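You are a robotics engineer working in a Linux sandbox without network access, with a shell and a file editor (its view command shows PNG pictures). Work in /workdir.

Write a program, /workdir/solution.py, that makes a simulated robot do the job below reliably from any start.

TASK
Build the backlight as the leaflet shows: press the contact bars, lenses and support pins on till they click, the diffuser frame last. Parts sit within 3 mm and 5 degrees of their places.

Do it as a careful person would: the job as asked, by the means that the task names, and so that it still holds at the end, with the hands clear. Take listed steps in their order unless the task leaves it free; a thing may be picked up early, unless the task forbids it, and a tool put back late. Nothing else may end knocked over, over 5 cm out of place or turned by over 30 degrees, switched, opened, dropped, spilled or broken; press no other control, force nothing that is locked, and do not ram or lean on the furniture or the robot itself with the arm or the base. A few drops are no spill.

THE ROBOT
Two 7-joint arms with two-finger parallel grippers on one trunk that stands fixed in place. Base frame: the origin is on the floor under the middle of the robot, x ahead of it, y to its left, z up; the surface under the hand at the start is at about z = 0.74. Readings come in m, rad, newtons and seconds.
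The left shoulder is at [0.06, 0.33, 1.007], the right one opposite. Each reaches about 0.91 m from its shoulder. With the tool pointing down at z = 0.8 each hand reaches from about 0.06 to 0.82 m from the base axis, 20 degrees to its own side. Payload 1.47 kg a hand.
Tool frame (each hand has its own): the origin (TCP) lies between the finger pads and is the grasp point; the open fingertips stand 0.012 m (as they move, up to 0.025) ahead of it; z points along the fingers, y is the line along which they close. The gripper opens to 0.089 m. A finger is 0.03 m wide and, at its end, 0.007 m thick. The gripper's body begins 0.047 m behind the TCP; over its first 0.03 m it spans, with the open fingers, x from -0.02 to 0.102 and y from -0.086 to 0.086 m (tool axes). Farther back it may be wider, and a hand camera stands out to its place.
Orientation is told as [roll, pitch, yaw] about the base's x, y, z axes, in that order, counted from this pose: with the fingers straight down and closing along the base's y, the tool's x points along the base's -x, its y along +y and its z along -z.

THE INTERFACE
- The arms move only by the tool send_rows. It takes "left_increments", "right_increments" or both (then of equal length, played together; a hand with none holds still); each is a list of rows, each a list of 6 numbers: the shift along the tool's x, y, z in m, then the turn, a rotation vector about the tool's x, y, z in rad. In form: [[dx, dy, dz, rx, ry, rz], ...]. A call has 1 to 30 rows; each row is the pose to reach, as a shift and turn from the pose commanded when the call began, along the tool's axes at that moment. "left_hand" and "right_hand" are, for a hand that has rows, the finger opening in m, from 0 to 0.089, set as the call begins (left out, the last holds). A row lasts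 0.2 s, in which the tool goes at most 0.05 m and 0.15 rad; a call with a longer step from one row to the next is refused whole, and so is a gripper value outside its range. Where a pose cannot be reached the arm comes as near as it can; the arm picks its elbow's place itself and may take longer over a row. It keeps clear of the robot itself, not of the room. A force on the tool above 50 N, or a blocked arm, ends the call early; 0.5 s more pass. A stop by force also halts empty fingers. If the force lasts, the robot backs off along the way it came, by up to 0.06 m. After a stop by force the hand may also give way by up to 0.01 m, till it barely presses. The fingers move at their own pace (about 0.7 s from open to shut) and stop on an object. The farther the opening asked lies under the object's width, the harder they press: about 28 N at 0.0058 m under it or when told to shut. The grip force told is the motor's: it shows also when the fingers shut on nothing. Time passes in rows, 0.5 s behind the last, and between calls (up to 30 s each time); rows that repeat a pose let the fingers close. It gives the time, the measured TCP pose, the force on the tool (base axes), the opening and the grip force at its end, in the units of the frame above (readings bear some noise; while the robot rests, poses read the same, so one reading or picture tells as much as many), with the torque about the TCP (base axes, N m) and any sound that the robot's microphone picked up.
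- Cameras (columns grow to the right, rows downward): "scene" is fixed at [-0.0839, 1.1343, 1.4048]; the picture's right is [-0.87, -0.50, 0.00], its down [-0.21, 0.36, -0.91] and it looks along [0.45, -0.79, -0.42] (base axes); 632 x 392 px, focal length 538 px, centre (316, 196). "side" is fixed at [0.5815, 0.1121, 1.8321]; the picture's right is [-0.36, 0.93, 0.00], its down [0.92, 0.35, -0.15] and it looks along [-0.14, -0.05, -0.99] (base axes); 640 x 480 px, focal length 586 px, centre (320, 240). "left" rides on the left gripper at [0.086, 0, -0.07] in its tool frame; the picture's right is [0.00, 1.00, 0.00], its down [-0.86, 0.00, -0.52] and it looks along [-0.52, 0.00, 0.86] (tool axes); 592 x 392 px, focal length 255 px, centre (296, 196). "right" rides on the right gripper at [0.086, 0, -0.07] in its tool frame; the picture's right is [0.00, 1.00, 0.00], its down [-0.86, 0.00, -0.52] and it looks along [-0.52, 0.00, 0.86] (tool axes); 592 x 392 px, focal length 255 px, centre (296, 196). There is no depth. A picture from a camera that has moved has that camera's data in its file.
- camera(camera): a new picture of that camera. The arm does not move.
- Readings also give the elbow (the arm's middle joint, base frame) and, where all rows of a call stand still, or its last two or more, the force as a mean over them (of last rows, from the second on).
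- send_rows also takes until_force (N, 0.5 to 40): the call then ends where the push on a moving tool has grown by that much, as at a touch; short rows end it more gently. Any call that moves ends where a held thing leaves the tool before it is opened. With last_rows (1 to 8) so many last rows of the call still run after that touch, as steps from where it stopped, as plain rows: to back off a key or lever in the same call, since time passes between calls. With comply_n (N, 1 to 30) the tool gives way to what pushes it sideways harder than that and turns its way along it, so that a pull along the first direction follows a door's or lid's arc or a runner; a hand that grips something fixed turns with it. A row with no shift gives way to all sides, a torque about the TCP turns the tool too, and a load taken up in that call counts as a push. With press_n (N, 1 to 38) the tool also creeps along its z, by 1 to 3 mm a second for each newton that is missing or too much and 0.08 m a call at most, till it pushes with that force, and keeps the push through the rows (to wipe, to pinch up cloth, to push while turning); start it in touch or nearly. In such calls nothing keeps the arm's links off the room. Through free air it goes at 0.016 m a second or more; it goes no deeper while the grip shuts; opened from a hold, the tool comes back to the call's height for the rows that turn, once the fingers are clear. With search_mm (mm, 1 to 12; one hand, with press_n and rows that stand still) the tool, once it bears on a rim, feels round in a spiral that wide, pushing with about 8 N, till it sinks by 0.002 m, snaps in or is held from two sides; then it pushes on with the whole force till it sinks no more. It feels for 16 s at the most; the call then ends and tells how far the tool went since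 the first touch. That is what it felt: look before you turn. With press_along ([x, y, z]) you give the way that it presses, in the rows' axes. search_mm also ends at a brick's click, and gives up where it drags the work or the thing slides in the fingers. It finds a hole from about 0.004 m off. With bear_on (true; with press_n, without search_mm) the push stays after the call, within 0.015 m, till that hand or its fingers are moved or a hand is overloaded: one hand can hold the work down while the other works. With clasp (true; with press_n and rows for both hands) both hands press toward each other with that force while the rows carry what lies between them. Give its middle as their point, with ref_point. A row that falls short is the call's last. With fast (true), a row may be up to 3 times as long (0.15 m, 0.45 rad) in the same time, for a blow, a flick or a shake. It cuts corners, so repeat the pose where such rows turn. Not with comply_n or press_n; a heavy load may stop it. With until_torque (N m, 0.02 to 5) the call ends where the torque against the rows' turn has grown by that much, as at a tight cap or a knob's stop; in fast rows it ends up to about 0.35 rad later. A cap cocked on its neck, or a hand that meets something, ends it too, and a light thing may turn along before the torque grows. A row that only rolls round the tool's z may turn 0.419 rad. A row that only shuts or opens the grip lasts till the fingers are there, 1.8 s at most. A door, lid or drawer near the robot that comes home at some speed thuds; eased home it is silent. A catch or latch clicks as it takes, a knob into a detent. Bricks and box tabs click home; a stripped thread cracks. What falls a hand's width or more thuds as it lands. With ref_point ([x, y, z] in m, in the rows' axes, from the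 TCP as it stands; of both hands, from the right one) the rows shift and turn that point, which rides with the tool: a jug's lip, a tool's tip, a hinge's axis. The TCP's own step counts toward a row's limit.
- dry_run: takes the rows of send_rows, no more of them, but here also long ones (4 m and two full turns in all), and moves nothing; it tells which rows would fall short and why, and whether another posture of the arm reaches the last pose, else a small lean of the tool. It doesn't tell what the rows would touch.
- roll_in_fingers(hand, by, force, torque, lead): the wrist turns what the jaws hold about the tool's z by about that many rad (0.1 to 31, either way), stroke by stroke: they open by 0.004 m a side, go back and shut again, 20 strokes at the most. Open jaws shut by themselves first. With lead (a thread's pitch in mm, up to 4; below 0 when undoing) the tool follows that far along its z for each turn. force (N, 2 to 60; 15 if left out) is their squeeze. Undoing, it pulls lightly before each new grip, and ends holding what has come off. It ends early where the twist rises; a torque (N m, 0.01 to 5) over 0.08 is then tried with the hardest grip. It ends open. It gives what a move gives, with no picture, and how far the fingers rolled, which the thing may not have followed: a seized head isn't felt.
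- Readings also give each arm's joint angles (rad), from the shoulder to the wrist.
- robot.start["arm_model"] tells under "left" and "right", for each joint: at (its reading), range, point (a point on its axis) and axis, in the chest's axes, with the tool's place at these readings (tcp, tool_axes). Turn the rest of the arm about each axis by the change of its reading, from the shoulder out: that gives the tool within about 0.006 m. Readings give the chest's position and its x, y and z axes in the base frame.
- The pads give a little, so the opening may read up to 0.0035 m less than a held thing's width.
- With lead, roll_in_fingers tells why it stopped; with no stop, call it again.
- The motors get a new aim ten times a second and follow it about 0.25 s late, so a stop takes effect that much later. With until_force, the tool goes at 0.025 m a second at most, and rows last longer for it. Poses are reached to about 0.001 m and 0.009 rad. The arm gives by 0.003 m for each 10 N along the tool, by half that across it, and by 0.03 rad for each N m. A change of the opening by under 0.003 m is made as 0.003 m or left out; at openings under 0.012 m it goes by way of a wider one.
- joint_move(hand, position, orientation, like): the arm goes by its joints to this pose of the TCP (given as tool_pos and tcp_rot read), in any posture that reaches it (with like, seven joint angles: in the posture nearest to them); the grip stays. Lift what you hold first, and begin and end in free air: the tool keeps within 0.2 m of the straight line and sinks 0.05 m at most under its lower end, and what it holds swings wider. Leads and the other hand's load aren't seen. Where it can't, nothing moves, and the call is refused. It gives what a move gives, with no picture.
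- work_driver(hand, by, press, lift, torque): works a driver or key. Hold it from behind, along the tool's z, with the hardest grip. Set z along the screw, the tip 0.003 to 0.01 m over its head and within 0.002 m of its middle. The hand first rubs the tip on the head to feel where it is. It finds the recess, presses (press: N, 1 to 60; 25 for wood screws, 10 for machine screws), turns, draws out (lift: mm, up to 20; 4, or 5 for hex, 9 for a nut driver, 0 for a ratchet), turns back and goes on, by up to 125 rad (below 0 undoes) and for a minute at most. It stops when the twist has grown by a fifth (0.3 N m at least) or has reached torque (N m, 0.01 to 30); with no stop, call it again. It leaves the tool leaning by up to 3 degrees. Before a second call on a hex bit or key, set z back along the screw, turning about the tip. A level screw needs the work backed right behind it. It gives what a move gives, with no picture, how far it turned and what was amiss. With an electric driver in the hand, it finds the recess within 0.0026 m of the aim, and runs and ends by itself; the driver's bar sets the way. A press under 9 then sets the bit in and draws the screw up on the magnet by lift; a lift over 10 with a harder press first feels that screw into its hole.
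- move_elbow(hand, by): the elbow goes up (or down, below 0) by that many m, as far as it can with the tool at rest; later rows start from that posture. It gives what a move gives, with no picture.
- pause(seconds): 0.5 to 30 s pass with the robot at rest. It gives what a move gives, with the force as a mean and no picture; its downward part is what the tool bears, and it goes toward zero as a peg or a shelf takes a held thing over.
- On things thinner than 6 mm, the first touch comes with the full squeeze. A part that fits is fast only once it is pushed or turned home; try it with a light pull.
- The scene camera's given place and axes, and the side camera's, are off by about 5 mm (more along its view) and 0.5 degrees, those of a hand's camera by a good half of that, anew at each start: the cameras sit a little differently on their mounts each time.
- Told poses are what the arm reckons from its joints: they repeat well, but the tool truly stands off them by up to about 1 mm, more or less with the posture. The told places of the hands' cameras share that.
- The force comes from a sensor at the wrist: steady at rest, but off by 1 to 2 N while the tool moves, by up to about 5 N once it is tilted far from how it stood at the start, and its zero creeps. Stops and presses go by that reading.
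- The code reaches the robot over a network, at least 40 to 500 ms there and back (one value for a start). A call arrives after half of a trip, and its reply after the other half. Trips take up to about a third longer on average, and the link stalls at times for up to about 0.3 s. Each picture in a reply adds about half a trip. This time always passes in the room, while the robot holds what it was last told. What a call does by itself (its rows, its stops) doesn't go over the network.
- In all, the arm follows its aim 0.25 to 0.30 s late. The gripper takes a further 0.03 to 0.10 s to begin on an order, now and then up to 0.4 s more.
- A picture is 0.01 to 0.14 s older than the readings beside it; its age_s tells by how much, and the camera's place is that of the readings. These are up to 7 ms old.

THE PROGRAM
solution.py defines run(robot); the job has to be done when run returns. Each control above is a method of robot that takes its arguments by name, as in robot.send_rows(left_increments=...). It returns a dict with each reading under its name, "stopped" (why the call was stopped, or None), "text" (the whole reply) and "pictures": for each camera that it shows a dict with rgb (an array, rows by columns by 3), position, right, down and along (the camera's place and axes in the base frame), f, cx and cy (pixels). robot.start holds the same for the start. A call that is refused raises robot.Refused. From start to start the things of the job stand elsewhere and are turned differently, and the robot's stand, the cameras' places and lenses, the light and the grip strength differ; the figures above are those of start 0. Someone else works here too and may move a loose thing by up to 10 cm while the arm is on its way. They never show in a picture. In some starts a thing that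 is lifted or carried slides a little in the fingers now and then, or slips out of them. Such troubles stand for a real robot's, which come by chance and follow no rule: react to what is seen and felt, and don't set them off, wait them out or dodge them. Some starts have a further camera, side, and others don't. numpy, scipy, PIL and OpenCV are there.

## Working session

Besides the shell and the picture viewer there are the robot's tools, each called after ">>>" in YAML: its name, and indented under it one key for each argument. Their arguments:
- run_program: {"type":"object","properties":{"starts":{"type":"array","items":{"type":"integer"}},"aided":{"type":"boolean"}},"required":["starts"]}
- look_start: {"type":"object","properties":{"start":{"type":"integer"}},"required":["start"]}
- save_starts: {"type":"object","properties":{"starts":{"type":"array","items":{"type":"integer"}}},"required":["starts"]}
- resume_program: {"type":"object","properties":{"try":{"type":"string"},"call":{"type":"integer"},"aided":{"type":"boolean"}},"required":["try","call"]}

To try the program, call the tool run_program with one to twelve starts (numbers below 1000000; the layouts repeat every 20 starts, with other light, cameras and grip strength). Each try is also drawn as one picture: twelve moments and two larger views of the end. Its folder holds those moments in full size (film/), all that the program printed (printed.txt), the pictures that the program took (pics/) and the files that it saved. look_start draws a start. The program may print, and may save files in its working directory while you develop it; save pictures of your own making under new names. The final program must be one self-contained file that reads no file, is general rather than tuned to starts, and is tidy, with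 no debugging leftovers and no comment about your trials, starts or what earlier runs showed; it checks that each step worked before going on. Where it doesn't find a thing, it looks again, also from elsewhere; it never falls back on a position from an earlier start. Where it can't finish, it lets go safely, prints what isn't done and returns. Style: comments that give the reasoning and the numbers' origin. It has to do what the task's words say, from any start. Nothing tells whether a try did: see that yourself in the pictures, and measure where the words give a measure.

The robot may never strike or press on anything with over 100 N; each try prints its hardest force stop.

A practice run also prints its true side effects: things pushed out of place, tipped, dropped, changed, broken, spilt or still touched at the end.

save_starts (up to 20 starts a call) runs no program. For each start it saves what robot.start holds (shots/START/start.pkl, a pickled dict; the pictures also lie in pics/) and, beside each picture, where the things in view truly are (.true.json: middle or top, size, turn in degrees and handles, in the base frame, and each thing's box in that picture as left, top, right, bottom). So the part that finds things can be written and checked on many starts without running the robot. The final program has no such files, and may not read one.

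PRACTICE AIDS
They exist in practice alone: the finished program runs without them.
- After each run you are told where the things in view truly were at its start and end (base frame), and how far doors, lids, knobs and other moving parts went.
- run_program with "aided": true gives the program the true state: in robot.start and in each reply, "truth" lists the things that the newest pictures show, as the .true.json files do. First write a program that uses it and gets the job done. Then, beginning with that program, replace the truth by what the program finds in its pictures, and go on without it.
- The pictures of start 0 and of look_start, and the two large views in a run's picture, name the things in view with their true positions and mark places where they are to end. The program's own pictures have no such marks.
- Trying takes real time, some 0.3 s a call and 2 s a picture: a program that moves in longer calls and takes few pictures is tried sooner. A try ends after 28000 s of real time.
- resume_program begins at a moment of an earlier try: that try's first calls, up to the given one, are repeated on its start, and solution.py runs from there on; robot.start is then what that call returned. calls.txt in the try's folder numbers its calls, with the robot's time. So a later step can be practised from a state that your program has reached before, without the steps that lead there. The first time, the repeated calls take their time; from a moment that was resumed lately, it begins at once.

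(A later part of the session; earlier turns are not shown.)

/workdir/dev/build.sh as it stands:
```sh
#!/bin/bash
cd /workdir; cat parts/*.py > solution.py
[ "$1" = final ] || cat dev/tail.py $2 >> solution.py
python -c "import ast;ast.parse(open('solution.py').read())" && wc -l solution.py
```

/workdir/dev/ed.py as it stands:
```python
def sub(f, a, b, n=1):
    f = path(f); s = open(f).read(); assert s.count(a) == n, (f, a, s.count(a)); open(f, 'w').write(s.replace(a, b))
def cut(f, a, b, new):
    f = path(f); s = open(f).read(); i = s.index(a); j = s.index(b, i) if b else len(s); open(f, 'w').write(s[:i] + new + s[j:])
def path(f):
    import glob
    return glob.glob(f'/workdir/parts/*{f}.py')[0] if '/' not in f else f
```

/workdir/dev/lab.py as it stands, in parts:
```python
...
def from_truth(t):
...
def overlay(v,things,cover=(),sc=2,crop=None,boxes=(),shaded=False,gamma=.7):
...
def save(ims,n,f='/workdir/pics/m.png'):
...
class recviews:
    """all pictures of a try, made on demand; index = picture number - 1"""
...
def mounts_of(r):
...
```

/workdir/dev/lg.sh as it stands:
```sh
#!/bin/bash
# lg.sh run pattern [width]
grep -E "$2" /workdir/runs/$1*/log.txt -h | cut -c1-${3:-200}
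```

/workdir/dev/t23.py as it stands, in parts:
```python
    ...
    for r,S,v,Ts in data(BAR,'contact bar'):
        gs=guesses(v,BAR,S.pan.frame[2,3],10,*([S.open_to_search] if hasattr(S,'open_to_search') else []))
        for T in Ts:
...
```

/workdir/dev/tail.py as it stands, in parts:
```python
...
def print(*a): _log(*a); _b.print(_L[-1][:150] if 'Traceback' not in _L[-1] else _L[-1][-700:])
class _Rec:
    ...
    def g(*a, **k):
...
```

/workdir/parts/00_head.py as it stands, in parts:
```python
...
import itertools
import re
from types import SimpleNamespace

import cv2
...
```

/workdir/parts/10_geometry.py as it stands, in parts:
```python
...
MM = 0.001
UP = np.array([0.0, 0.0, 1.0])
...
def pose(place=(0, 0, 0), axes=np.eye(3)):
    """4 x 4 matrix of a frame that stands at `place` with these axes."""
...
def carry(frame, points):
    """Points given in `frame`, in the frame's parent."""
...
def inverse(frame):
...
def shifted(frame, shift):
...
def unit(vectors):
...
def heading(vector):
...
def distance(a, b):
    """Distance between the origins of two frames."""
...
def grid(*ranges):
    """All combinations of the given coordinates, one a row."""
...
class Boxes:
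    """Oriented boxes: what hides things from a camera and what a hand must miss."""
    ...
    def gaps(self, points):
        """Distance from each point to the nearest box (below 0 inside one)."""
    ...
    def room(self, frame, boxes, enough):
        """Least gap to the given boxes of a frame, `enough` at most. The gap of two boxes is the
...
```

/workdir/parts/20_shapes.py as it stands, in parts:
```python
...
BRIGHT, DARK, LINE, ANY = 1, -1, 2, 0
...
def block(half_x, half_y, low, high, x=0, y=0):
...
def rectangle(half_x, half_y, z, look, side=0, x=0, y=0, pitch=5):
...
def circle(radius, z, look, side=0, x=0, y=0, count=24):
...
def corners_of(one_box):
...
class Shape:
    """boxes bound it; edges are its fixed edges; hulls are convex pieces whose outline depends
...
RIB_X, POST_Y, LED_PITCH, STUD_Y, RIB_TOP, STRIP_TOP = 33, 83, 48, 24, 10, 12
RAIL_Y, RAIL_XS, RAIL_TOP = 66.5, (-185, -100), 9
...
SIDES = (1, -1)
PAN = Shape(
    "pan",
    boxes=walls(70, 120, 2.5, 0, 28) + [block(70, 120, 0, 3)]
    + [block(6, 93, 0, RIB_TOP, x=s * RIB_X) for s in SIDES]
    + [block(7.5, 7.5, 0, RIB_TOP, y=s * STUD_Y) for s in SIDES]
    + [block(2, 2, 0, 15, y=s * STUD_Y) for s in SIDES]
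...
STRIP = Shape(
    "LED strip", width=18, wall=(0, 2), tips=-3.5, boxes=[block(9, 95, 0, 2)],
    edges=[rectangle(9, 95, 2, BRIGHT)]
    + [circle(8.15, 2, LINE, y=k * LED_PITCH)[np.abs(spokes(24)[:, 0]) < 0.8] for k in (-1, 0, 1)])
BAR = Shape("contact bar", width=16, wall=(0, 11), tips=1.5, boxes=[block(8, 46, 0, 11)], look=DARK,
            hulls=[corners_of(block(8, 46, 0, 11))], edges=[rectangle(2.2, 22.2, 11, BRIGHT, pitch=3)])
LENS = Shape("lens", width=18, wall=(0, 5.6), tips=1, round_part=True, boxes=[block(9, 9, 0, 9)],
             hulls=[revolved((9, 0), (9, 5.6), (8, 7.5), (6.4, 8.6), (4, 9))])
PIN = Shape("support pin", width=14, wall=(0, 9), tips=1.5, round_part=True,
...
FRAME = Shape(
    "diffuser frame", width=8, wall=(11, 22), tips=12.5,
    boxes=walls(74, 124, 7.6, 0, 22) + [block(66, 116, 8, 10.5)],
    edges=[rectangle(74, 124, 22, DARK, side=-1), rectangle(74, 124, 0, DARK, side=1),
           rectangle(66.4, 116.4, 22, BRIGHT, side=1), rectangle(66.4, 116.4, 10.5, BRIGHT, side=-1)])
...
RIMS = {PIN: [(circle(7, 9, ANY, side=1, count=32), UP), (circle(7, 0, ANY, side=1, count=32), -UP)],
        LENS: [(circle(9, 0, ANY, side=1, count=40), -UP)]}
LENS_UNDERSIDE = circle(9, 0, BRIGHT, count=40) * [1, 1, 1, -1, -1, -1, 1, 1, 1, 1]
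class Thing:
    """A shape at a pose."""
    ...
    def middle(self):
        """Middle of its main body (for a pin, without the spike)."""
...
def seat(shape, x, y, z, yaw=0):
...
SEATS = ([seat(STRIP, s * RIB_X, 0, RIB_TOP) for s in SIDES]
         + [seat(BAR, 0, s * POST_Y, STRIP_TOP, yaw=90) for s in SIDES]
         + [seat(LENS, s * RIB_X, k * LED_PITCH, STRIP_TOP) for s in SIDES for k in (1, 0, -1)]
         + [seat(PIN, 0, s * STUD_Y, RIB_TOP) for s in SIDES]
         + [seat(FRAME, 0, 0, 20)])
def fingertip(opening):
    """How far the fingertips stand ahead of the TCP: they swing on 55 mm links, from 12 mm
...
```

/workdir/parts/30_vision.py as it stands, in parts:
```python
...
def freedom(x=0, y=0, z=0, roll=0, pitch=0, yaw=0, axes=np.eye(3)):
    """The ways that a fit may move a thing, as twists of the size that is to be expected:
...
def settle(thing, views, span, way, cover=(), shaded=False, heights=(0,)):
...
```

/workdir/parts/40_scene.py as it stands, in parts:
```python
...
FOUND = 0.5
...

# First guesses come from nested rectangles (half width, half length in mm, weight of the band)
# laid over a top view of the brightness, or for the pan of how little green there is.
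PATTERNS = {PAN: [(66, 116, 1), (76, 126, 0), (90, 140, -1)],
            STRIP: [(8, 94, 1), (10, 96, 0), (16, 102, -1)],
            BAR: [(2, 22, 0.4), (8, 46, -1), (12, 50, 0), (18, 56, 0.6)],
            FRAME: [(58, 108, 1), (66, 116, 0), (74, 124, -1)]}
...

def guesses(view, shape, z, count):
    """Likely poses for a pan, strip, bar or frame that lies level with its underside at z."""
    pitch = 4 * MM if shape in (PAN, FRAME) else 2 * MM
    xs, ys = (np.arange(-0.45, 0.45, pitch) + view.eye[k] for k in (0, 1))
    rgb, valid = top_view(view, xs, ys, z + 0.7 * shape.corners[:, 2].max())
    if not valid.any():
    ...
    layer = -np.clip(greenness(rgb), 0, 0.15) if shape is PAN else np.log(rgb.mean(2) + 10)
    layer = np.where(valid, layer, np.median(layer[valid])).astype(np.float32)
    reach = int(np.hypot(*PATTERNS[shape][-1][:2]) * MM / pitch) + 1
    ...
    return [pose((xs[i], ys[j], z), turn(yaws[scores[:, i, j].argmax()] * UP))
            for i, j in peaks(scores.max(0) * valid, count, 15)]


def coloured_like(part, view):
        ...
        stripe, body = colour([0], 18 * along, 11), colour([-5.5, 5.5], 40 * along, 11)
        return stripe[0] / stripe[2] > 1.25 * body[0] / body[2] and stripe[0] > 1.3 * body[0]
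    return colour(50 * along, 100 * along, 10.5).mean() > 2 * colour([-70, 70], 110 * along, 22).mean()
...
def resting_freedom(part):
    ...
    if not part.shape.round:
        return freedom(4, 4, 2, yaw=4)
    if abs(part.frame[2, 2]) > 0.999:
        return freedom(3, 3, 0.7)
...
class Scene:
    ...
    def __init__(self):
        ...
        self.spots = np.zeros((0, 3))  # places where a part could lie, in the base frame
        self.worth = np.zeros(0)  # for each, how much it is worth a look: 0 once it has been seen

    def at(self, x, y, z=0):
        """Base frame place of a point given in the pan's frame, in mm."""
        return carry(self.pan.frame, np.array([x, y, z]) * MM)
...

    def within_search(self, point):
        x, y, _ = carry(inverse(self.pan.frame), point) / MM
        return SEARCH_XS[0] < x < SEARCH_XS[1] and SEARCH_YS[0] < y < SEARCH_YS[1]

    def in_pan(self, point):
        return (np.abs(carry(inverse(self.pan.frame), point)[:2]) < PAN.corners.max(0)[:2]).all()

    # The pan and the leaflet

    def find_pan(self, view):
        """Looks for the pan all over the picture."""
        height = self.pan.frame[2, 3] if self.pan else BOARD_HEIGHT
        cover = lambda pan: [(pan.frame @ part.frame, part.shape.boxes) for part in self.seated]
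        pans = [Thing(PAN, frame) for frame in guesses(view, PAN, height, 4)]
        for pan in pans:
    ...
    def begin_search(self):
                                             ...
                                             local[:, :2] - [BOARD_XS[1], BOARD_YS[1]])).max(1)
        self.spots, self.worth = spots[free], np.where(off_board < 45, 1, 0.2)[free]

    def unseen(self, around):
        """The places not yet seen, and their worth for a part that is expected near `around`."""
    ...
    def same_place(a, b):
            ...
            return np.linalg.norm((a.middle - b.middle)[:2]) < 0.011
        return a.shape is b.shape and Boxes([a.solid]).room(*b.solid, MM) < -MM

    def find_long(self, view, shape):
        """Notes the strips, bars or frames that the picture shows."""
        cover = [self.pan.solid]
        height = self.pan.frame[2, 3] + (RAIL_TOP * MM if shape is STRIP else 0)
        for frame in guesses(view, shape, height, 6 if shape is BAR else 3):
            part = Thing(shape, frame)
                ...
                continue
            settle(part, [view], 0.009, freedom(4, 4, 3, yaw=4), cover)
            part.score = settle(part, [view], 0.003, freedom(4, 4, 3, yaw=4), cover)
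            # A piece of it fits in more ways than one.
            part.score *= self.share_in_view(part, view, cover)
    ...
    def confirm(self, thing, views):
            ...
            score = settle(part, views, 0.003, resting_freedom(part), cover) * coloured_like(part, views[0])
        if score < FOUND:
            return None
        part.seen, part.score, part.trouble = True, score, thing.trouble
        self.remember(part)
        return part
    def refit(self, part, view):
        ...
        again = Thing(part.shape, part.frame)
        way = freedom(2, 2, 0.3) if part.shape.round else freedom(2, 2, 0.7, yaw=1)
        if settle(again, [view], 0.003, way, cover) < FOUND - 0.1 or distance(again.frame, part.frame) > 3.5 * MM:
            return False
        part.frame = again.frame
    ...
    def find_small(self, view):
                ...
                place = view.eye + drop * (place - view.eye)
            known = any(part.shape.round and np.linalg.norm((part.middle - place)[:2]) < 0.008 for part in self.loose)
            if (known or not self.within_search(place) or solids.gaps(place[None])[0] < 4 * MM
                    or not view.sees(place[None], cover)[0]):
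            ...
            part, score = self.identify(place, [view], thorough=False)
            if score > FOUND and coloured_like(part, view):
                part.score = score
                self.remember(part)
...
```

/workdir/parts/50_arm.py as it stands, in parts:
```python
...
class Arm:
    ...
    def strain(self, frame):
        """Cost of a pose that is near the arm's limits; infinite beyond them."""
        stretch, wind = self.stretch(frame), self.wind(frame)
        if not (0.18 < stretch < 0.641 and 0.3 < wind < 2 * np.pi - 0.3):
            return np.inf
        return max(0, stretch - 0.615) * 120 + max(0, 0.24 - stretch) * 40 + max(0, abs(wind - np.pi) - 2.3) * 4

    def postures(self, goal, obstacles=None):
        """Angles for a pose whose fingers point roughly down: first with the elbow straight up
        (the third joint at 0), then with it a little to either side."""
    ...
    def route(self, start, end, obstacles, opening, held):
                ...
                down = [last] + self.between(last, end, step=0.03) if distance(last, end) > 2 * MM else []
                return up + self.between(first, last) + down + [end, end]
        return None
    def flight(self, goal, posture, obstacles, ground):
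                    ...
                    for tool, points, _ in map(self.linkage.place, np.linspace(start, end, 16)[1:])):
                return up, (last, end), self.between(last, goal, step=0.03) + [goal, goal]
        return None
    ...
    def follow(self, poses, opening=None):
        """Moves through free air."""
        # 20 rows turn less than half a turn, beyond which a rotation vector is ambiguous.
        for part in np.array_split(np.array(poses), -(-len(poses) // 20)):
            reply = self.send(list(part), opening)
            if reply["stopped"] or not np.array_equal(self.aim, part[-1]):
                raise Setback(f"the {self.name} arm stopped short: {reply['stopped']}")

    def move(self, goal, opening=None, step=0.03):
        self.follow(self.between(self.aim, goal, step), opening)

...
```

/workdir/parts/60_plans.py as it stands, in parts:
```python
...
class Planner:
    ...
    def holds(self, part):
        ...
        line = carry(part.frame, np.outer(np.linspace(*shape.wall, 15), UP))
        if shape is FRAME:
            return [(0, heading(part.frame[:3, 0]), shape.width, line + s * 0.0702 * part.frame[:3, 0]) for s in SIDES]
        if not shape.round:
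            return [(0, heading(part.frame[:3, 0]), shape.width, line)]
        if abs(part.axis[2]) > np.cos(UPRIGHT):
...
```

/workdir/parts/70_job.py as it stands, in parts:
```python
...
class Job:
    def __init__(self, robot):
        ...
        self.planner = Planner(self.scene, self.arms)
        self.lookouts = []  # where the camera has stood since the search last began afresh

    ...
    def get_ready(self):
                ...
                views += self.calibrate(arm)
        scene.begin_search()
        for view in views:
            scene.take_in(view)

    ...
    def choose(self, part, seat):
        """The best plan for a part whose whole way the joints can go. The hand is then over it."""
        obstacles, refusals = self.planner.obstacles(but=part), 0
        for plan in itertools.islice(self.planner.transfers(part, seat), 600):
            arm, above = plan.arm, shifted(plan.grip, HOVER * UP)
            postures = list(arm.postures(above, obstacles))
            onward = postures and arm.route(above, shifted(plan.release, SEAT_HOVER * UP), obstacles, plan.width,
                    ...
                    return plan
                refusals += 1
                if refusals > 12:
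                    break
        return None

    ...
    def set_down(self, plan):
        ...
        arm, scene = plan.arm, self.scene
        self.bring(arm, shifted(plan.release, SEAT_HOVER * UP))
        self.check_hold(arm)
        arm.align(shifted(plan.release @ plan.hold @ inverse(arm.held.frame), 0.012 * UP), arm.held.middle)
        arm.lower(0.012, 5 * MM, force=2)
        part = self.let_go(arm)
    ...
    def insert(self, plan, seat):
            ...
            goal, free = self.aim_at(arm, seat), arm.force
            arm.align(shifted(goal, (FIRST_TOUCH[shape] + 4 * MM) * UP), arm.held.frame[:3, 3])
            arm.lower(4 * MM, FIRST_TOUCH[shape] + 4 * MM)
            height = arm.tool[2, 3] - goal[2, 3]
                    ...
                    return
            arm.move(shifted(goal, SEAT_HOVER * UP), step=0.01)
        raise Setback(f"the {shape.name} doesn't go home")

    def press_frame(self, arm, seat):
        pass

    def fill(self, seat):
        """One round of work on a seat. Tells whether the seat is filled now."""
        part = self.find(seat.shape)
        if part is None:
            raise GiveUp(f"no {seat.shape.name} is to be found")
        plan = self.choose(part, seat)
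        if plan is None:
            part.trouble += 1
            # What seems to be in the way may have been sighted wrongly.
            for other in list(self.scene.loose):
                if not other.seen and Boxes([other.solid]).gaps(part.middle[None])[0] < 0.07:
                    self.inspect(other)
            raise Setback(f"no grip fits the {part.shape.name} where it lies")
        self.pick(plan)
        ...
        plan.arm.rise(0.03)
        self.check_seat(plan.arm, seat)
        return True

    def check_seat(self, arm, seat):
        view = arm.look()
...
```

```bash
cd /workdir; python - <<'EOF'
exec(open('/workdir/dev/ed.py').read())
sub('scene','''# First guesses come from nested rectangles (half width, half length in mm, weight of the band)
# laid over a top view of the brightness, or for the pan of how little green there is.''',
'''# First guesses come from nested rectangles (half width, half length in mm, weight of the band)
# laid over a top view of the brightness; for the pan of how little green there is, and for a
# bar of the brightness and redness of its copper.''')
sub('scene','BAR: [(2, 22, 0.4), (8, 46, -1), (12, 50, 0), (18, 56, 0.6)],','BAR: [(2.5, 22, 1), (3.5, 24, 0), (7.5, 45, -1)],')
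sub('scene','''def guesses(view, shape, z, count):
    """Likely poses for a pan, strip, bar or frame that lies level with its underside at z."""
    pitch = 4 * MM if shape in (PAN, FRAME) else 2 * MM''','''def guesses(view, shape, z):
    """Poses for a pan, strip, bar or frame that lies level with its underside at z, the
    likeliest first."""
    pitch = 4 * MM if shape in (PAN, FRAME) else 2 * MM''')
sub('scene',"z + 0.7 * shape.corners[:, 2].max())","z + (1 if shape is BAR else 0.7) * shape.corners[:, 2].max())")
sub('scene','''    layer = np.where(valid, layer''','''    if shape is BAR:
        layer += 2 * np.maximum(np.log((rgb[..., 0] + 10) / (rgb[..., 2] + 10)), 0)
    layer = np.where(valid, layer''')
sub('scene',"peaks(scores.max(0) * valid, count, 15)]","peaks(scores.max(0) * valid, 60, 15)]")
sub('scene',"guesses(view, PAN, height, 4)]","guesses(view, PAN, height)[:4]]")
cut('scene','''        for frame in guesses(view, shape, height, 6 if''','''            settle(part, [view], 0.009''','''        solids = Boxes(self.fixed())
        parts = [Thing(shape, frame) for frame in guesses(view, shape, height)]
        parts = [part for part in parts if self.within_search(part.middle) and not self.in_pan(part.middle)
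                 and solids.gaps(part.middle[None] + 4 * MM * UP)[0] > 4 * MM]
        for part in parts[:5 if shape is BAR else 3]:
''')
sub('scene','''        return a.shape is b.shape and Boxes([a.solid]).room(*b.solid, MM) < -MM''',
'''        half = a.shape.corners.max(0)
        spine = carry(inverse(a.frame) @ b.frame, grid([0], np.linspace(-half[1], half[1], 25), [0]))
        return a.shape is b.shape and (np.abs(spine[:, :2]) < half[:2] * [1.5, 1]).all(1).any()''')
sub('/workdir/dev/t23.py',"gs=guesses(v,BAR,S.pan.frame[2,3],10,*([S.open_to_search] if hasattr(S,'open_to_search') else []))","B=Boxes(S.fixed()); gs=[g for g in guesses(v,BAR,S.pan.frame[2,3]) if S.within_search(g[:3,3]) and not S.in_pan(g[:3,3]) and B.gaps(g[None,:3,3]+.0095*UP)[0]>.004][:10]")
EOF
python dev/t23.py | tail -4
python - <<'EOF'
exec(open('/workdir/dev/ed.py').read())
sub('shapes','''BAR = Shape("contact bar", width=16, wall=(0, 11), tips=1.5, boxes=[block(8, 46, 0, 11)], look=DARK,
            hulls=[corners_of(block(8, 46, 0, 11))], edges=[rectangle(2.2, 22.2, 11, BRIGHT, pitch=3)])''',
'''BAR = Shape(
    "contact bar", width=16, wall=(0, 11), tips=1.5, boxes=[block(8, 46, 0, 11)],
    hulls=[corners_of(block(8, 46, 0, 11))],
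    edges=[rectangle(2.2, 22.2, 11, BRIGHT, pitch=3)] + [circle(2.6, 11, DARK, y=s * RIB_X, count=12) for s in SIDES])''')
sub('shapes','''LENS: [(circle(9, 0, ANY, side=1, count=40), -UP)]}''','''LENS: [(circle(9, 0, ANY, side=1, count=40), -UP)], BAR: [(rectangle(8, 46, 11, ANY, side=1, pitch=3), UP)]}''')
EOF
python dev/t23.py | tail -24
```

```text
87 rank [np.float64(0.77), np.float64(0.83), np.float64(0.84), np.float64(0.84), np.float64(0.87)]
0 13 s [0.62 0.73 0.85] col 1.0 rms [0.62 1.47 1.   0.2 ] max [1.26 2.58 1.52 0.42]
0.23 35 s [0.19 0.42 0.77] col 0.94 rms [0.73 1.28 2.06 0.9 ] max [2.02 3.4  4.62 5.1 ]
0.33 39 s [0.61 0.74 0.85] col 1.0 rms [3.54 4.43 2.25 0.25] max [7.66 7.34 6.55 0.67]
start41 p7 [ 0.42  7.    0.66  1.   -0.89  3.67 -0.54 -0.39]
start45 p7 [ 0.43 99.    0.61  1.   -0.88  4.55 -0.85 -0.16]
start46 p12 [ 0.23  1.    0.63  0.   -1.87 -0.17 -3.49  0.8 ]
start49 p7 [ 0.43 99.    0.57  1.   -2.22  4.07 -1.27 -0.47]
start49 p13 [ 0.44  6.    0.74  1.   -2.86 -0.35 -0.09  0.17]
start52 p7 [ 0.43 99.    0.79  1.   -0.72 -0.15 -4.05 -0.2 ]
start52 p15 [ 0.24  0.    0.24  0.   -1.12 -2.85 -8.2   5.89]
start55 p7 [ 0.43 99.    0.83  1.   -0.68  3.33 -0.54  0.03]
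start57 p7 [ 0.43 99.    0.77  1.   -1.96  4.79 -1.12  0.04]
start57 p17 [ 0.25  1.    0.72  0.   -1.76 -1.18 -2.87  0.16]
start59 p5 [ 0.43 99.    0.73  1.   -1.49  3.91 -0.33  0.06]
start59 p7 [ 0.43 99.    0.78  1.   -2.35  4.34 -0.72  0.  ]
start41 p7 [ 0.42  9.    0.67  1.   -0.79  3.89 -0.57 -0.08]
start43 p7 [ 0.43 99.    0.69  1.   -1.09  4.41 -0.9  -0.1 ]
start43 p15 [ 0.39 99.    0.68  1.    1.    3.64 -0.73  0.2 ]
start50 p7 [ 0.43 99.    0.7   1.   -1.77  5.04 -1.13 -0.1 ]
start50 p16 [ 0.39 99.    0.71  1.    0.58  4.92 -1.49  0.24]
87 rank [np.float64(0.77), np.float64(0.83), np.float64(0.84), np.float64(0.84), np.float64(0.87)]
0 13 s [0.7  0.79 0.81] col 1.0 rms [0.55 1.16 0.64 0.24] max [1.1  1.95 1.04 0.45]
0.23 35 s [0.24 0.64 0.78] col 0.91 rms [1.12 1.05 3.01 1.05] max [ 2.66  2.85 10.31  5.89]
0.33 39 s [0.57 0.68 0.78] col 1.0 rms [2.36 3.03 1.77 0.23] max [4.88 5.04 6.27 0.58]
```

```bash
cd /workdir; cat > dev/t24.py <<'EOF'
exec(open('/workdir/dev/lab.py').read())
ims=[]
for r,k in (('015_start46',12),('015_start52',15),('015_start57',17),('016_start50',25),('016_start43',19),('016_start43',22)):
    M=mounts_of(r); V=recviews(r,M); v=V[k-1]
    Ts=[from_truth(t) for t in v.truth if t['name']=='contact bar']
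    T=min(Ts,key=lambda T:np.linalg.norm(T.middle-v.eye))
    P=Thing(BAR,T.frame); s=settle(P,[v],.003,freedom(4,4,1,yaw=4))
    print(r,k,s,(P.middle-T.middle)*1000)
    ims.append(overlay(v,[P],sc=3,crop=(T.middle,66)))
save(ims,3)
EOF
python dev/t24.py
```

```text
015_start46 12 0.5914861975590455 [-0.7  -0.13 -0.75]
015_start52 15 0.6122665721185877 [ 0.52  0.33 -1.82]
015_start57 17 0.5944717407618069 [ 0.04 -0.23  0.43]
016_start50 25 0.7875710464286723 [0.21 0.11 0.35]
016_start43 19 0.8511565049095218 [-0.17  0.94 -0.15]
016_start43 22 0.6952192553288475 [-0.81  0.13  0.17]
```

View /workdir/pics/m.png

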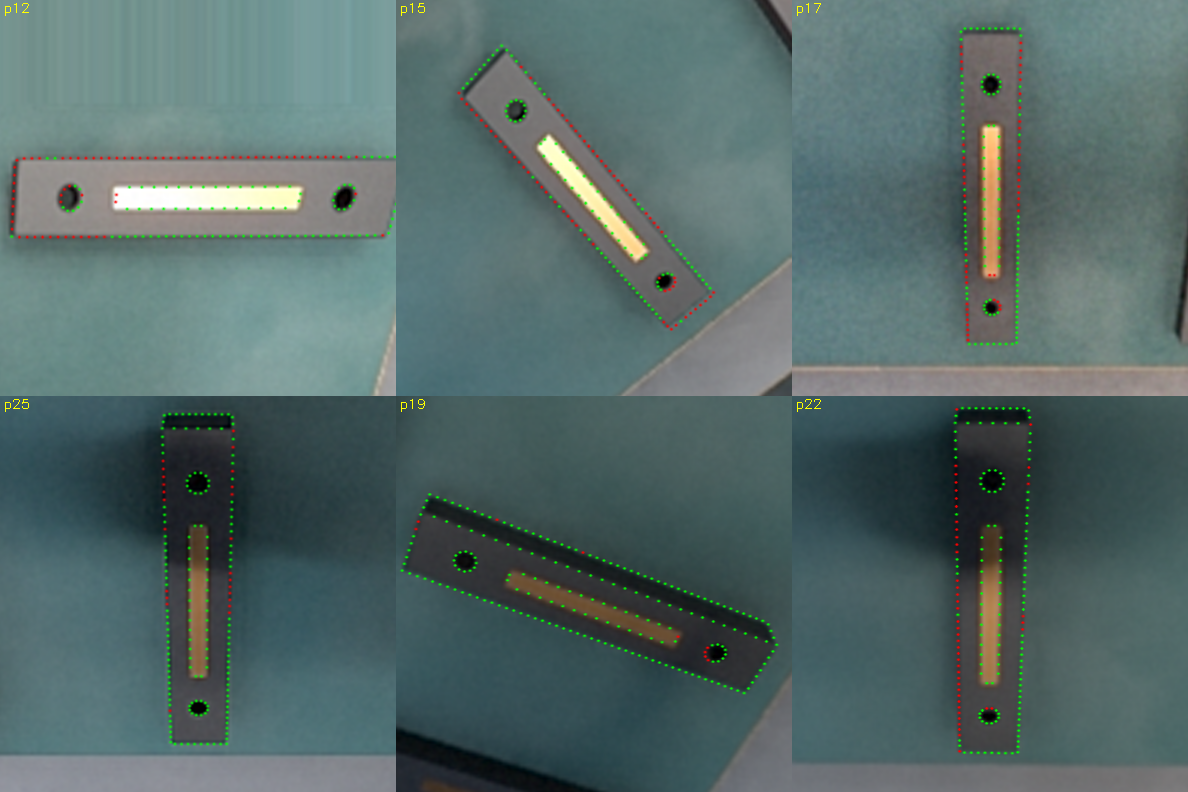

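```bash
cd /workdir; python - <<'EOF'
exec(open('/workdir/dev/ed.py').read())
sub('scene','''        return stripe[0] / stripe[2] > 1.25 * body[0] / body[2] and stripe[0] > 1.3 * body[0]''',
'''        # A highlight bleaches the copper.
        return stripe[0] > 1.3 * body[0] and (stripe[0] / stripe[2] > 1.25 * body[0] / body[2] or stripe[0] > 240)''')
sub('scene','''        return freedom(4, 4, 2, yaw=4)
''','''        return freedom(4, 4, 0.7, yaw=4)
''')
sub('scene','''        self.worth = np.zeros(0)  # for each, how much it is worth a look: 0 once it has been seen
''','''        self.worth = np.zeros(0)  # for each, how much it is worth a look: 0 once it has been seen
        self.blanks = []  # places where a small part was sighted but a close look showed none
        self.pan_in_doubt = False  # whether a loose part may lie in the pan
''')
cut('scene','''        cover = [self.pan.solid]
        height = self.pan.frame[2, 3] + (RAIL''','''            # A piece of it fits''','''        cover, solids = [self.pan.solid], Boxes(self.fixed())
        height = self.pan.frame[2, 3] + (RAIL_TOP * MM if shape is STRIP else 0)
        parts = [self.grounded(Thing(shape, frame), view) for frame in guesses(view, shape, height)]
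        parts = [part for part in parts
                 if self.may_lie_at(part.middle) and solids.gaps(part.middle[None] + 4 * MM * UP)[0] > 4 * MM]
        for part in parts[:5 if shape is BAR else 3]:
            settle(part, [view], 0.009, resting_freedom(part), cover)
            part.score = settle(part, [view], 0.003, resting_freedom(part), cover)
''')
sub('scene','''    def find_long(self, view, shape):''','''    def grounded(self, part, view):
        """A level part, slid along the line of sight till it lies on the rails or the floor."""
        x, y, _ = carry(inverse(self.pan.frame), part.middle) / MM
        on_rails = part.shape is STRIP and RAIL_XS[0] - 10 < x < RAIL_XS[1] + 10 and abs(y) < 40
        rise = self.floor(part.middle[None])[0] + on_rails * RAIL_TOP * MM - part.bottom
        line = view.eye - part.middle
        return Thing(part.shape, shifted(part.frame, rise * line / line[2]))

    def find_long(self, view, shape):''')
sub('scene','''    def within_search(self, point):
        x, y, _ = carry(inverse(self.pan.frame), point) / MM
        return SEARCH_XS[0] < x < SEARCH_XS[1] and SEARCH_YS[0] < y < SEARCH_YS[1]

    def in_pan(self, point):
        return (np.abs(carry(inverse(self.pan.frame), point)[:2]) < PAN.corners.max(0)[:2]).all()
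''','''    def in_pan(self, point):
        return (np.abs(carry(inverse(self.pan.frame), point)[:2]) < PAN.corners.max(0)[:2]).all()

    def may_lie_at(self, point):
        """Whether a loose part is looked for there. The pan is full of things that look like
        one, so it is searched only when a part has gone missing."""
        x, y, _ = carry(inverse(self.pan.frame), point) / MM
        within = SEARCH_XS[0] < x < SEARCH_XS[1] and SEARCH_YS[0] < y < SEARCH_YS[1]
        return within and (self.pan_in_doubt or not self.in_pan(point))
''')
sub('scene','''            known = any(part.shape.round and np.linalg.norm((part.middle - place)[:2]) < 0.008 for part in self.loose)
            if (known or not self.within_search(place) or''','''            known = [part.middle for part in self.loose if part.shape.round] + self.blanks
            if (any(np.linalg.norm((other - place)[:2]) < 0.008 for other in known)
                    or not self.may_lie_at(place) or''')
sub('scene','''            if score > FOUND and coloured_like(part, view):
                part.score = score''','''            if (score > FOUND and coloured_like(part, view)
                    and not any(np.linalg.norm((other - part.middle)[:2]) < 0.008 for other in known)):
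                part.score = score''')
sub('scene','''        if score < FOUND:
            return None
        part.seen''','''        if score < FOUND:
            self.blanks.append(thing.middle)
            return None
        part.seen''')
sub('scene','''        self.spots, self.worth = spots[free], np.where(off_board < 45, 1, 0.2)[free]
''','''        self.spots, self.worth = spots[free], np.where(off_board < 45, 1, 0.2)[free]
        self.blanks = []
''')
sub('scene','''        way = freedom(2, 2, 0.3) if part.shape.round else freedom(2, 2, 0.7, yaw=1)
        if settle(again, [view], 0.003, way, cover) < FOUND - 0.1 or distance(again.frame, part.frame) > 3.5 * MM:
            return False''','''        way, span = (freedom(2, 2, 0.3), 3 * MM) if part.shape.round else (freedom(2, 2, 0.7, yaw=1), 5 * MM)
        if settle(again, [view], span, way, cover) < FOUND - 0.1 or distance(again.frame, part.frame) > 1.3 * span:
            return False''')
# arm
sub('arm','''        stretch, wind = self.stretch(frame), self.wind(frame)
        if not (0.18 < stretch < 0.641 and 0.3 < wind < 2 * np.pi - 0.3):
            return np.inf
        return max(0, stretch - 0.615) * 120 + max(0, 0.24 - stretch) * 40 + max(0, abs(wind - np.pi) - 2.3) * 4''',
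'''        stretch, wind = self.stretch(frame), self.wind(frame)
        # An arm that points more than about 65 degrees to the other side meets the trunk.
        across = -self.side * heading(self.wrist(frame))
        if not (0.18 < stretch < 0.641 and 0.3 < wind < 2 * np.pi - 0.3 and across < 1.1):
            return np.inf
        return (max(0, stretch - 0.615) * 120 + max(0, 0.24 - stretch) * 40 + max(0, abs(wind - np.pi) - 2.3) * 4
                + max(0, across - 0.9) * 15)''')
cut('arm','''        # 20 rows turn less''','''    def move(self''','''        # 20 rows turn less than half a turn, beyond which a rotation vector is ambiguous.
        for part in np.array_split(np.array(poses), -(-len(poses) // 20)):
            # The arm lags, so the last pose is given twice.
            reply = self.send([*part, part[-1]], opening)
            if reply["stopped"] or not np.array_equal(self.aim, part[-1]):
                raise Setback(f"the {self.name} arm fell short: {reply['stopped'] or 'out of reach'}")

''')
sub('arm','''return up + self.between(first, last) + down + [end, end]''','''return up + self.between(first, last) + down + [end]''')
sub('arm','''self.between(last, goal, step=0.03) + [goal, goal]''','''self.between(last, goal, step=0.03) + [goal]''')
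# job
sub('job','''            scene.begin_search()
        return None''','''            scene.begin_search()
            scene.pan_in_doubt = True
        return None''')
sub('job','''        self.lookouts = []  # where the camera has stood since the search last began afresh''','''        self.lookouts = deque(maxlen=15)  # where the camera last stood in the search''')
sub('head','import re\n','import re\nfrom collections import Counter, deque\n')
sub('job','''        obstacles, refusals = self.planner.obstacles(but=part), 0
        for plan in itertools.islice(self.planner.transfers(part, seat), 600):
            arm, above = plan.arm, shifted(plan.grip, HOVER * UP)
''','''        obstacles, refusals = self.planner.obstacles(but=part), Counter()
        plans = (plan for plan in self.planner.transfers(part, seat) if refusals[plan.arm] < 8)
        for plan in itertools.islice(plans, 600):
            arm, above = plan.arm, shifted(plan.grip, HOVER * UP)
''')
sub('job','''                refusals += 1
                if refusals > 12:
                    break
''','''                refusals[arm] += 1
''')
sub('job','''                if not other.seen and Boxes([other.solid]).gaps(part.middle[None])[0] < 0.07:''',
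'''                near = Boxes([other.solid]).gaps(np.array([part.middle, self.scene.placed(seat).middle])).min() < 0.07
                if near and not other.seen:''')
sub('job','''        self.bring(arm, shifted(plan.release, SEAT_HOVER * UP))
        for attempt, force in enumerate((20, 20, 28, 28)):
            self.check_hold(arm)
''','''        lookout = shifted(plan.release, SEAT_HOVER * UP)
        if shape is FRAME:
            # It would hide the whole pan, so it is held 55 mm aside.
            lookout = shifted(lookout, 0.055 * unit((self.scene.pan.middle - lookout[:3, 3]) * [1, 1, 0]))
        self.bring(arm, lookout)
        for attempt, force in enumerate((20, 20, 28, 28)):
            self.check_hold(arm)
''')
sub('job','''            arm.align(shifted(goal, (FIRST_TOUCH[shape] + 4 * MM) * UP), arm.held.frame[:3, 3])
''','''            if shape is FRAME:
                arm.move(shifted(goal, SEAT_HOVER * UP))
            arm.align(shifted(goal, (FIRST_TOUCH[shape] + 4 * MM) * UP), arm.held.frame[:3, 3])
''')
sub('job','''            arm.move(shifted(goal, SEAT_HOVER * UP), step=0.01)
''','''            arm.move(shifted(goal, SEAT_HOVER * UP), step=0.01)
            if shape is FRAME:
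                arm.move(lookout)
''')
sub('job','''    def press_frame(self, arm, seat):
        pass
''','''    def press_frame(self, arm, seat):
        frame = self.scene.placed(seat).frame
        for x, y in ((-70, 0), (70, 0), (0, 120), (0, -120)):
            spot = carry(frame, np.array([x, y, 22]) * MM)
            for arm in self.arms:
                yaws = heading(frame[:3, 0]) + np.pi / 2 * (x != 0) + np.array([0, np.pi])
                goals = [pose(spot + (fingertip(0) + 0.012) * UP, attitude(yaw + np.pi / 2)) for yaw in yaws]
                goal = min(goals, key=arm.strain)
                if arm.strain(goal) < 3 and self.fly(arm, shifted(goal, 0.02 * UP), 0):
                    arm.move(goal)
                    arm.lower(0.008, 0.008)
                    for force in (10, 20, 30):
                        print(x, y, force, arm.press(force), arm.tool[2, 3] - fingertip(0) - frame[2, 3])
                    arm.rise(0.03)
                    break
''')
sub('job','''        self.check_seat(plan.arm, seat)
''','''        self.check_seat(plan.arm, seat)
        if seat.shape is FRAME:
            self.press_frame(plan.arm, seat)
''')
EOF
cat > dev/x3.py <<'EOF'

SEATS[:] = SEATS[-1:]
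EOF
dev/build.sh dev dev/x3.py; python dev/t23.py 2>&1 | tail -3 | cut -c1-200; sed -i 's/S.within_search(g\[:3,3\]) and not S.in_pan(g\[:3,3\])/S.may_lie_at(g[:3,3])/' dev/t23.py
```

```text
2021 solution.py
    B=Boxes(S.fixed()); gs=[g for g in guesses(v,BAR,S.pan.frame[2,3]) if S.within_search(g[:3,3]) and not S.in_pan(g[:3,3]) and B.gaps(g[None,:3,3]+.0095*UP)[0]>.004][:10]
                                                                          ^^^^^^^^^^^^^^^
AttributeError: 'Scene' object has no attribute 'within_search'. Did you mean: 'begin_search'?
```

>>> run_program:
  starts: [61,66]
  aided: true

```text
start 61: the program ran to its end; ended at 327 s after 174 calls; force stops 0; side effects: none; picture: runs/017_start61/film.png
truly, at the start (base frame, m): led strip middle [0.306, 0.005, 0.761], turned -90.0 degrees; led strip middle [0.354, 0.005, 0.761], turned -90.0 degrees; led lens middle [0.473, -0.195, 0.754], turned -90.0 degrees; led lens middle [0.473, -0.25, 0.754], turned -90.0 degrees; led lens middle [0.352, -0.152, 0.754], turned 115.0 degrees; led lens middle [0.578, -0.389, 0.744], turned -131.0 degrees; led lens middle [0.528, -0.305, 0.754], turned -90.0 degrees; support pin middle [0.403, -0.21, 0.759], turned -90.0 degrees; contact bar middle [0.356, 0.399, 0.755], turned -81.0 degrees; support pin middle [0.314, -0.274, 0.757], turned 68.0 degrees; contact bar middle [0.329, 0.232, 0.755], turned 98.0 degrees; diffuser frame middle [0.504, 0.341, 0.761], turned -91.0 degrees; backlight pan middle [0.473, 0.005, 0.764], turned -90.0 degrees; backlight work board middle [0.428, 0.025, 0.766], turned -90.0 degrees; backlight leaflet middle [0.726, 0.032, 0.873], turned -87.0 degrees
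truly, at the end (base frame, m): led strip middle [0.306, 0.005, 0.761], turned -90.0 degrees; led strip middle [0.354, 0.005, 0.761], turned -90.0 degrees; led lens middle [0.473, -0.195, 0.754], turned -90.0 degrees; led lens middle [0.473, -0.25, 0.754], turned -90.0 degrees; led lens middle [0.352, -0.152, 0.754], turned 115.0 degrees; led lens middle [0.578, -0.389, 0.744], turned -131.0 degrees; led lens middle [0.528, -0.305, 0.754], turned -90.0 degrees; support pin middle [0.403, -0.21, 0.759], turned -90.0 degrees; contact bar middle [0.356, 0.399, 0.755], turned -81.0 degrees; support pin middle [0.315, -0.274, 0.757], turned -22.0 degrees; contact bar middle [0.329, 0.232, 0.755], turned 98.0 degrees; diffuser frame middle [0.473, 0.004, 0.782], turned -90.0 degrees
[74 p16 133s] Setback: the diffuser frame doesn't go home.
[130 p23 229s] -70 0 10 False 0.023126803655824535
[132 p23 234s] -70 0 20 False 0.023026803655824546
[134 p23 239s] -70 0 30 False 0.023126803655824535
[142 p23 254s] 70 0 10 False 0.022826803655824568
[144 p23 259s] 70 0 20 False 0.022926803655824557
[146 p23 264s] 70 0 30 False 0.022926803655824557
[154 p23 280s] 0 120 10 False 0.022826803655824568
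[156 p23 285s] 0 120 20 False 0.022826803655824568
[158 p23 290s] 0 120 30 False 0.02272680365582458
[166 p23 307s] 0 -120 10 False 0.022826803655824568
[168 p23 312s] 0 -120 20 False 0.022826803655824568
[170 p23 316s] 0 -120 30 False 0.022826803655824568
[171 p23 318s] The backlight is built.

start 66: the program ran to its end; ended at 270 s after 122 calls; force stops 0; side effects: none; picture: runs/017_start66/film.png
truly, at the start (base frame, m): led strip middle [0.456, -0.145, 0.761], turned -90.0 degrees; led strip middle [0.504, -0.145, 0.761], turned -90.0 degrees; led lens middle [0.623, -0.345, 0.754], turned -90.0 degrees; led lens middle [0.623, -0.4, 0.754], turned -90.0 degrees; led lens middle [0.751, -0.525, 0.744], turned -76.0 degrees; led lens middle [0.65, -0.308, 0.754], turned 144.0 degrees; led lens middle [0.752, -0.461, 0.744], turned -32.0 degrees; led lens middle [0.678, -0.455, 0.754], turned -90.0 degrees; support pin middle [0.553, -0.36, 0.759], turned -90.0 degrees; contact bar middle [0.48, 0.175, 0.755], turned -90.0 degrees; support pin middle [0.709, -0.44, 0.757], turned -161.0 degrees; contact bar middle [0.48, 0.105, 0.755], turned -90.0 degrees; diffuser frame middle [0.633, 0.143, 0.761], turned -90.0 degrees; backlight work board middle [0.578, -0.125, 0.766], turned -90.0 degrees; backlight pan middle [0.623, -0.145, 0.764], turned -90.0 degrees
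truly, at the end (base frame, m): led strip middle [0.456, -0.145, 0.761], turned -90.0 degrees; led strip middle [0.504, -0.145, 0.761], turned -90.0 degrees; led lens middle [0.623, -0.345, 0.754], turned -90.0 degrees; led lens middle [0.623, -0.4, 0.754], turned -90.0 degrees; led lens middle [0.751, -0.525, 0.744], turned -76.0 degrees; led lens middle [0.65, -0.308, 0.754], turned 144.0 degrees; led lens middle [0.752, -0.461, 0.744], turned -32.0 degrees; led lens middle [0.678, -0.455, 0.754], turned -90.0 degrees; support pin middle [0.553, -0.36, 0.759], turned -90.0 degrees; contact bar middle [0.48, 0.175, 0.755], turned -90.0 degrees; support pin middle [0.711, -0.442, 0.757], turned -58.0 degrees; contact bar middle [0.48, 0.105, 0.755], turned -90.0 degrees; diffuser frame middle [0.666, 0.121, 0.783], turned -90.0 degrees
[48 p12 108s] Setback: the left arm fell short: out of reach.
[120 p31 265s] Not done: no diffuser frame is to be found.
```

```bash
cd /workdir; dev/lg.sh 017_start61 '.' 230 | sed -n '4,40p'; echo; dev/lg.sh 017_start66 '.' 200 | sed -n '4,20p'
```

```text
[34 p10 70s] look_over True ['strip [354.0, 4.9, 760.5] t0 h-0.0 s0.92', 'strip [305.9, 4.8, 760.4] t0 h0.0 s0.86', 'pin [403.7, -211.3, 754.7] t0 h0.0 s0.78', 'pin [473.9, -252.4, 757.0] t90 h-48.7 s0.60', 'lens [352.3, -153.2, 7
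[37 p11 74s] confirm frame [504.4, 340.2, 761.0] t0 h-1.1 -> frame [503.9, 341.2, 761.5] t0 h-1.1 s0.75  TRUE frame err[-0.1, 0.2, 0.5] t0 y-91.0
[40 p11 82s]   plan left seat (0, 0, 0) open17 grip [434.0, 343.0, 788.0] yaw89 lean0 release [403.0, 5.0, 808.0] yaw90 lean0
[41 p12 82s]   refit True frame [504.7, 342.0, 761.4] t0 h-1.3  TRUE frame err[0.7, 1.0, 0.4] t0 y-91.0
[44 p12 88s]     send_rows  touch [435.0, 343.5, 785.5] [-0.2, -0.4, 0.6]
[47 p12 93s]   picked [0.2, -70.2, 37.0, 127.3, -127.3, -0.0] w 0.0079
[49 p13 97s]   held s0.88 [0.9, -70.3, 37.1, 127.4, -127.0, -0.2]  TRUE frame err[0.9, 0.1, 0.8] t0 y-90.0 pan [473.2, 2.8, 749.8, 0.0, 0.0, 0.0]
[51 p13 100s]   lower from [473.2, 3.2, 782.0]
[52 p13 102s]     send_rows  touch [402.8, 3.8, 814.5] [-0.1, -0.1, -0.4]
[55 p14 105s]   held s0.91 [0.8, -70.2, 37.4, 127.4, -127.0, 0.0]  TRUE frame err[1.0, 0.4, 0.8] t0 y-90.0 pan [473.0, 3.2, 749.6, 0.0, 0.0, 0.0]
[58 p14 110s]   lower from [473.4, 3.3, 781.5]
[59 p14 112s]     send_rows  touch [403.2, 3.8, 814.5] [0.1, 0.1, -0.5]
[62 p15 115s]   held s0.91 [0.7, -70.2, 37.7, 127.3, -126.9, 0.3]  TRUE frame err[0.4, 0.4, 0.7] t1 y-90.0 pan [472.8, 3.5, 749.4, 0.0, 0.0, -0.0]
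[65 p15 119s]   lower from [472.6, 3.8, 781.3]
[66 p15 121s]     send_rows  touch [402.6, 4.0, 814.4] [0.2, -0.4, -0.5]
[69 p16 124s]   held s0.91 [0.6, -70.1, 37.7, 127.3, -126.8, 0.4]  TRUE frame err[0.3, 0.3, -0.0] t0 y-90.0 pan [472.6, 3.9, 749.2, 0.0, 0.0, 0.0]
[71 p16 127s]   lower from [472.5, 4.2, 780.6]
[72 p16 130s]     send_rows  touch [402.5, 4.7, 814.7] [0.2, -0.2, -0.9]
[74 p16 133s] Setback: the diffuser frame doesn't go home.
[79 p17 141s] look_over True ['strip [354.0, 4.9, 760.5] t0 h-0.0 s0.92', 'strip [305.9, 4.8, 760.4] t0 h0.0 s0.86', 'pin [403.7, -211.3, 754.7] t0 h0.0 s0.78', 'pin [473.9, -252.4, 757.0] t90 h-48.7 s0.60', 'lens [352.3, -153.2, 
[82 p18 147s] confirm frame [454.0, 268.4, 760.2] t0 h-0.6 -> frame [453.2, 267.1, 761.8] t0 h-0.6 s0.87  TRUE frame err[0.2, 0.1, 0.8] t0 y-91.0
[85 p18 154s]   plan left seat (0, 0, 0) open17 grip [523.0, 266.0, 788.0] yaw-91 lean0 release [543.0, 4.0, 807.0] yaw-90 lean0
[86 p19 154s]   refit True frame [453.1, 267.0, 762.1] t0 h-0.8  TRUE frame err[0.1, -0.0, 1.1] t0 y-91.0
[87 p19 156s]   lower from [452.9, 267.3, 775.9]
[88 p19 160s]     send_rows  touch [523.5, 266.1, 785.6] [-0.4, -0.2, 0.4]
[91 p19 164s]   picked [0.3, -70.2, 37.7, 127.3, 127.3, 0.0] w 0.0079
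[93 p20 168s]   held s0.56 [0.2, -70.3, 37.3, 127.1, 127.2, 0.0]  TRUE frame err[-0.3, -0.4, -0.1] t0 y-90.0 pan [473.6, 0.7, 749.6, 0.0, 0.0, 0.0]
[99 p20 175s]   lower from [473.8, 0.8, 781.7]
[100 p20 177s]     send_rows  touch [543.9, 0.5, 815.0] [-1.2, -0.3, -0.2]
[103 p21 180s]   held s0.56 [0.0, -70.3, 37.4, 127.1, 127.2, -0.0]  TRUE frame err[-0.1, -1.0, 0.3] t0 y-90.0 pan [472.9, 2.3, 750.2, 0.0, 0.0, 0.0]
[107 p21 185s]   lower from [472.5, 2.3, 782.6]
[108 p21 188s]     send_rows  touch [543.2, 2.0, 814.2] [-0.1, -0.2, -1.5]
[111 p22 190s]   held s0.57 [0.1, -70.3, 37.3, 127.0, 127.2, -0.4]  TRUE frame err[-0.9, -0.7, 0.2] t0 y-90.0 pan [472.9, 5.3, 750.4, 0.0, 0.0, -0.0]
[117 p22 198s]   lower from [473.4, 6.0, 782.1]
[118 p22 201s]     send_rows  touch [543.8, 4.6, 808.7] [-0.2, 0.2, 0.4]
[122 p23 206s] SEATED frame [472.9, 5.3, 781.4] t0 h-0.0  TRUE frame err[-0.1, 0.3, -0.6] t0 y-90.0
[128 p23 224s]     send_rows  touch [402.6, 5.5, 817.7] [-0.2, 0.3, 0.4]

[34 p10 80s] look_over True ['strip [504.1, -144.5, 760.1] t0 h-0.0 s0.97', 'strip [455.9, -144.4, 760.1] t0 h-0.0 s0.95', 'lens [652.0, -310.0, 754.2] t0 h0.0 s0.57', 'lens [624.7, -347.4, 754.2] t0 
[37 p11 84s] confirm frame [632.8, 143.5, 761.3] t0 h-0.0 -> frame [632.7, 143.6, 760.9] t0 h-0.0 s0.78  TRUE frame err[-0.3, 0.6, -0.1] t0 y-90.0
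[40 p11 91s]   plan left seat (0, 0, 0) open17 grip [563.0, 144.0, 787.0] yaw90 lean0 release [553.0, -144.0, 807.0] yaw90 lean0
[41 p12 91s]   refit True frame [633.1, 144.3, 761.1] t0 h-0.2  TRUE frame err[0.1, 1.3, 0.1] t0 y-90.0
[44 p12 98s]     send_rows  touch [563.0, 144.3, 785.5] [-0.3, 0.5, 0.9]
[47 p12 103s]   picked [-0.5, -70.2, 37.4, 127.3, -127.3, 0.0] w 0.0079
[48 p12 108s]     send_rows  left hand out of reach, approached as far as the arm can: row 12 (row 12: the arm is stretched; short by 0.008 m and 0.0 rad) [604.7, -141.0, 849.6] [0.2, 0.3, -1.6]
[48 p12 108s] Setback: the left arm fell short: out of reach.
[52 p13 114s] look_over True ['strip [504.1, -144.5, 760.1] t0 h-0.0 s0.97', 'strip [455.9, -144.4, 760.1] t0 h-0.0 s0.95', 'lens [652.0, -310.0, 754.2] t0 h0.0 s0.57', 'lens [624.7, -347.4, 754.2] t0
[57 p14 125s] look_over True ['strip [504.1, -144.5, 760.1] t0 h-0.0 s0.97', 'strip [455.9, -144.4, 760.1] t0 h-0.0 s0.95', 'lens [652.0, -310.0, 754.2] t0 h0.0 s0.57', 'lens [624.7, -347.4, 754.2] t0
[62 p15 135s] look_over True ['strip [504.1, -144.5, 760.1] t0 h-0.0 s0.97', 'strip [455.9, -144.4, 760.1] t0 h-0.0 s0.95', 'lens [652.0, -310.0, 754.2] t0 h0.0 s0.57', 'lens [624.7, -347.4, 754.2] t0
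[65 p16 141s] look_over True ['strip [504.1, -144.5, 760.1] t0 h-0.0 s0.97', 'strip [455.9, -144.4, 760.1] t0 h-0.0 s0.95', 'lens [652.0, -310.0, 754.2] t0 h0.0 s0.57', 'lens [624.7, -347.4, 754.2] t0
[70 p17 153s] look_over True ['strip [504.1, -144.5, 760.1] t0 h-0.0 s0.97', 'strip [455.9, -144.4, 760.1] t0 h-0.0 s0.95', 'lens [652.0, -310.0, 754.2] t0 h0.0 s0.57', 'lens [624.7, -347.4, 754.2] t0
[73 p18 159s] look_over True ['strip [504.1, -144.5, 760.1] t0 h-0.0 s0.97', 'strip [455.9, -144.4, 760.1] t0 h-0.0 s0.95', 'lens [652.0, -310.0, 754.2] t0 h0.0 s0.57', 'lens [624.7, -347.4, 754.2] t0
[76 p19 166s] look_over True ['strip [504.1, -144.5, 760.1] t0 h-0.0 s0.97', 'strip [455.9, -144.4, 760.1] t0 h-0.0 s0.95', 'lens [652.0, -310.0, 754.2] t0 h0.0 s0.57', 'lens [624.7, -347.4, 754.2] t0
[79 p20 173s] look_over True ['strip [504.1, -144.5, 760.1] t0 h-0.0 s0.97', 'strip [455.9, -144.4, 760.1] t0 h-0.0 s0.95', 'lens [652.0, -310.0, 754.2] t0 h0.0 s0.57', 'lens [624.7, -347.4, 754.2] t0
[79 p20 173s] look_over False ['strip [504.1, -144.5, 760.1] t0 h-0.0 s0.97', 'strip [455.9, -144.4, 760.1] t0 h-0.0 s0.95', 'lens [652.0, -310.0, 754.2] t0 h0.0 s0.57', 'lens [624.7, -347.4, 754.2] t
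```

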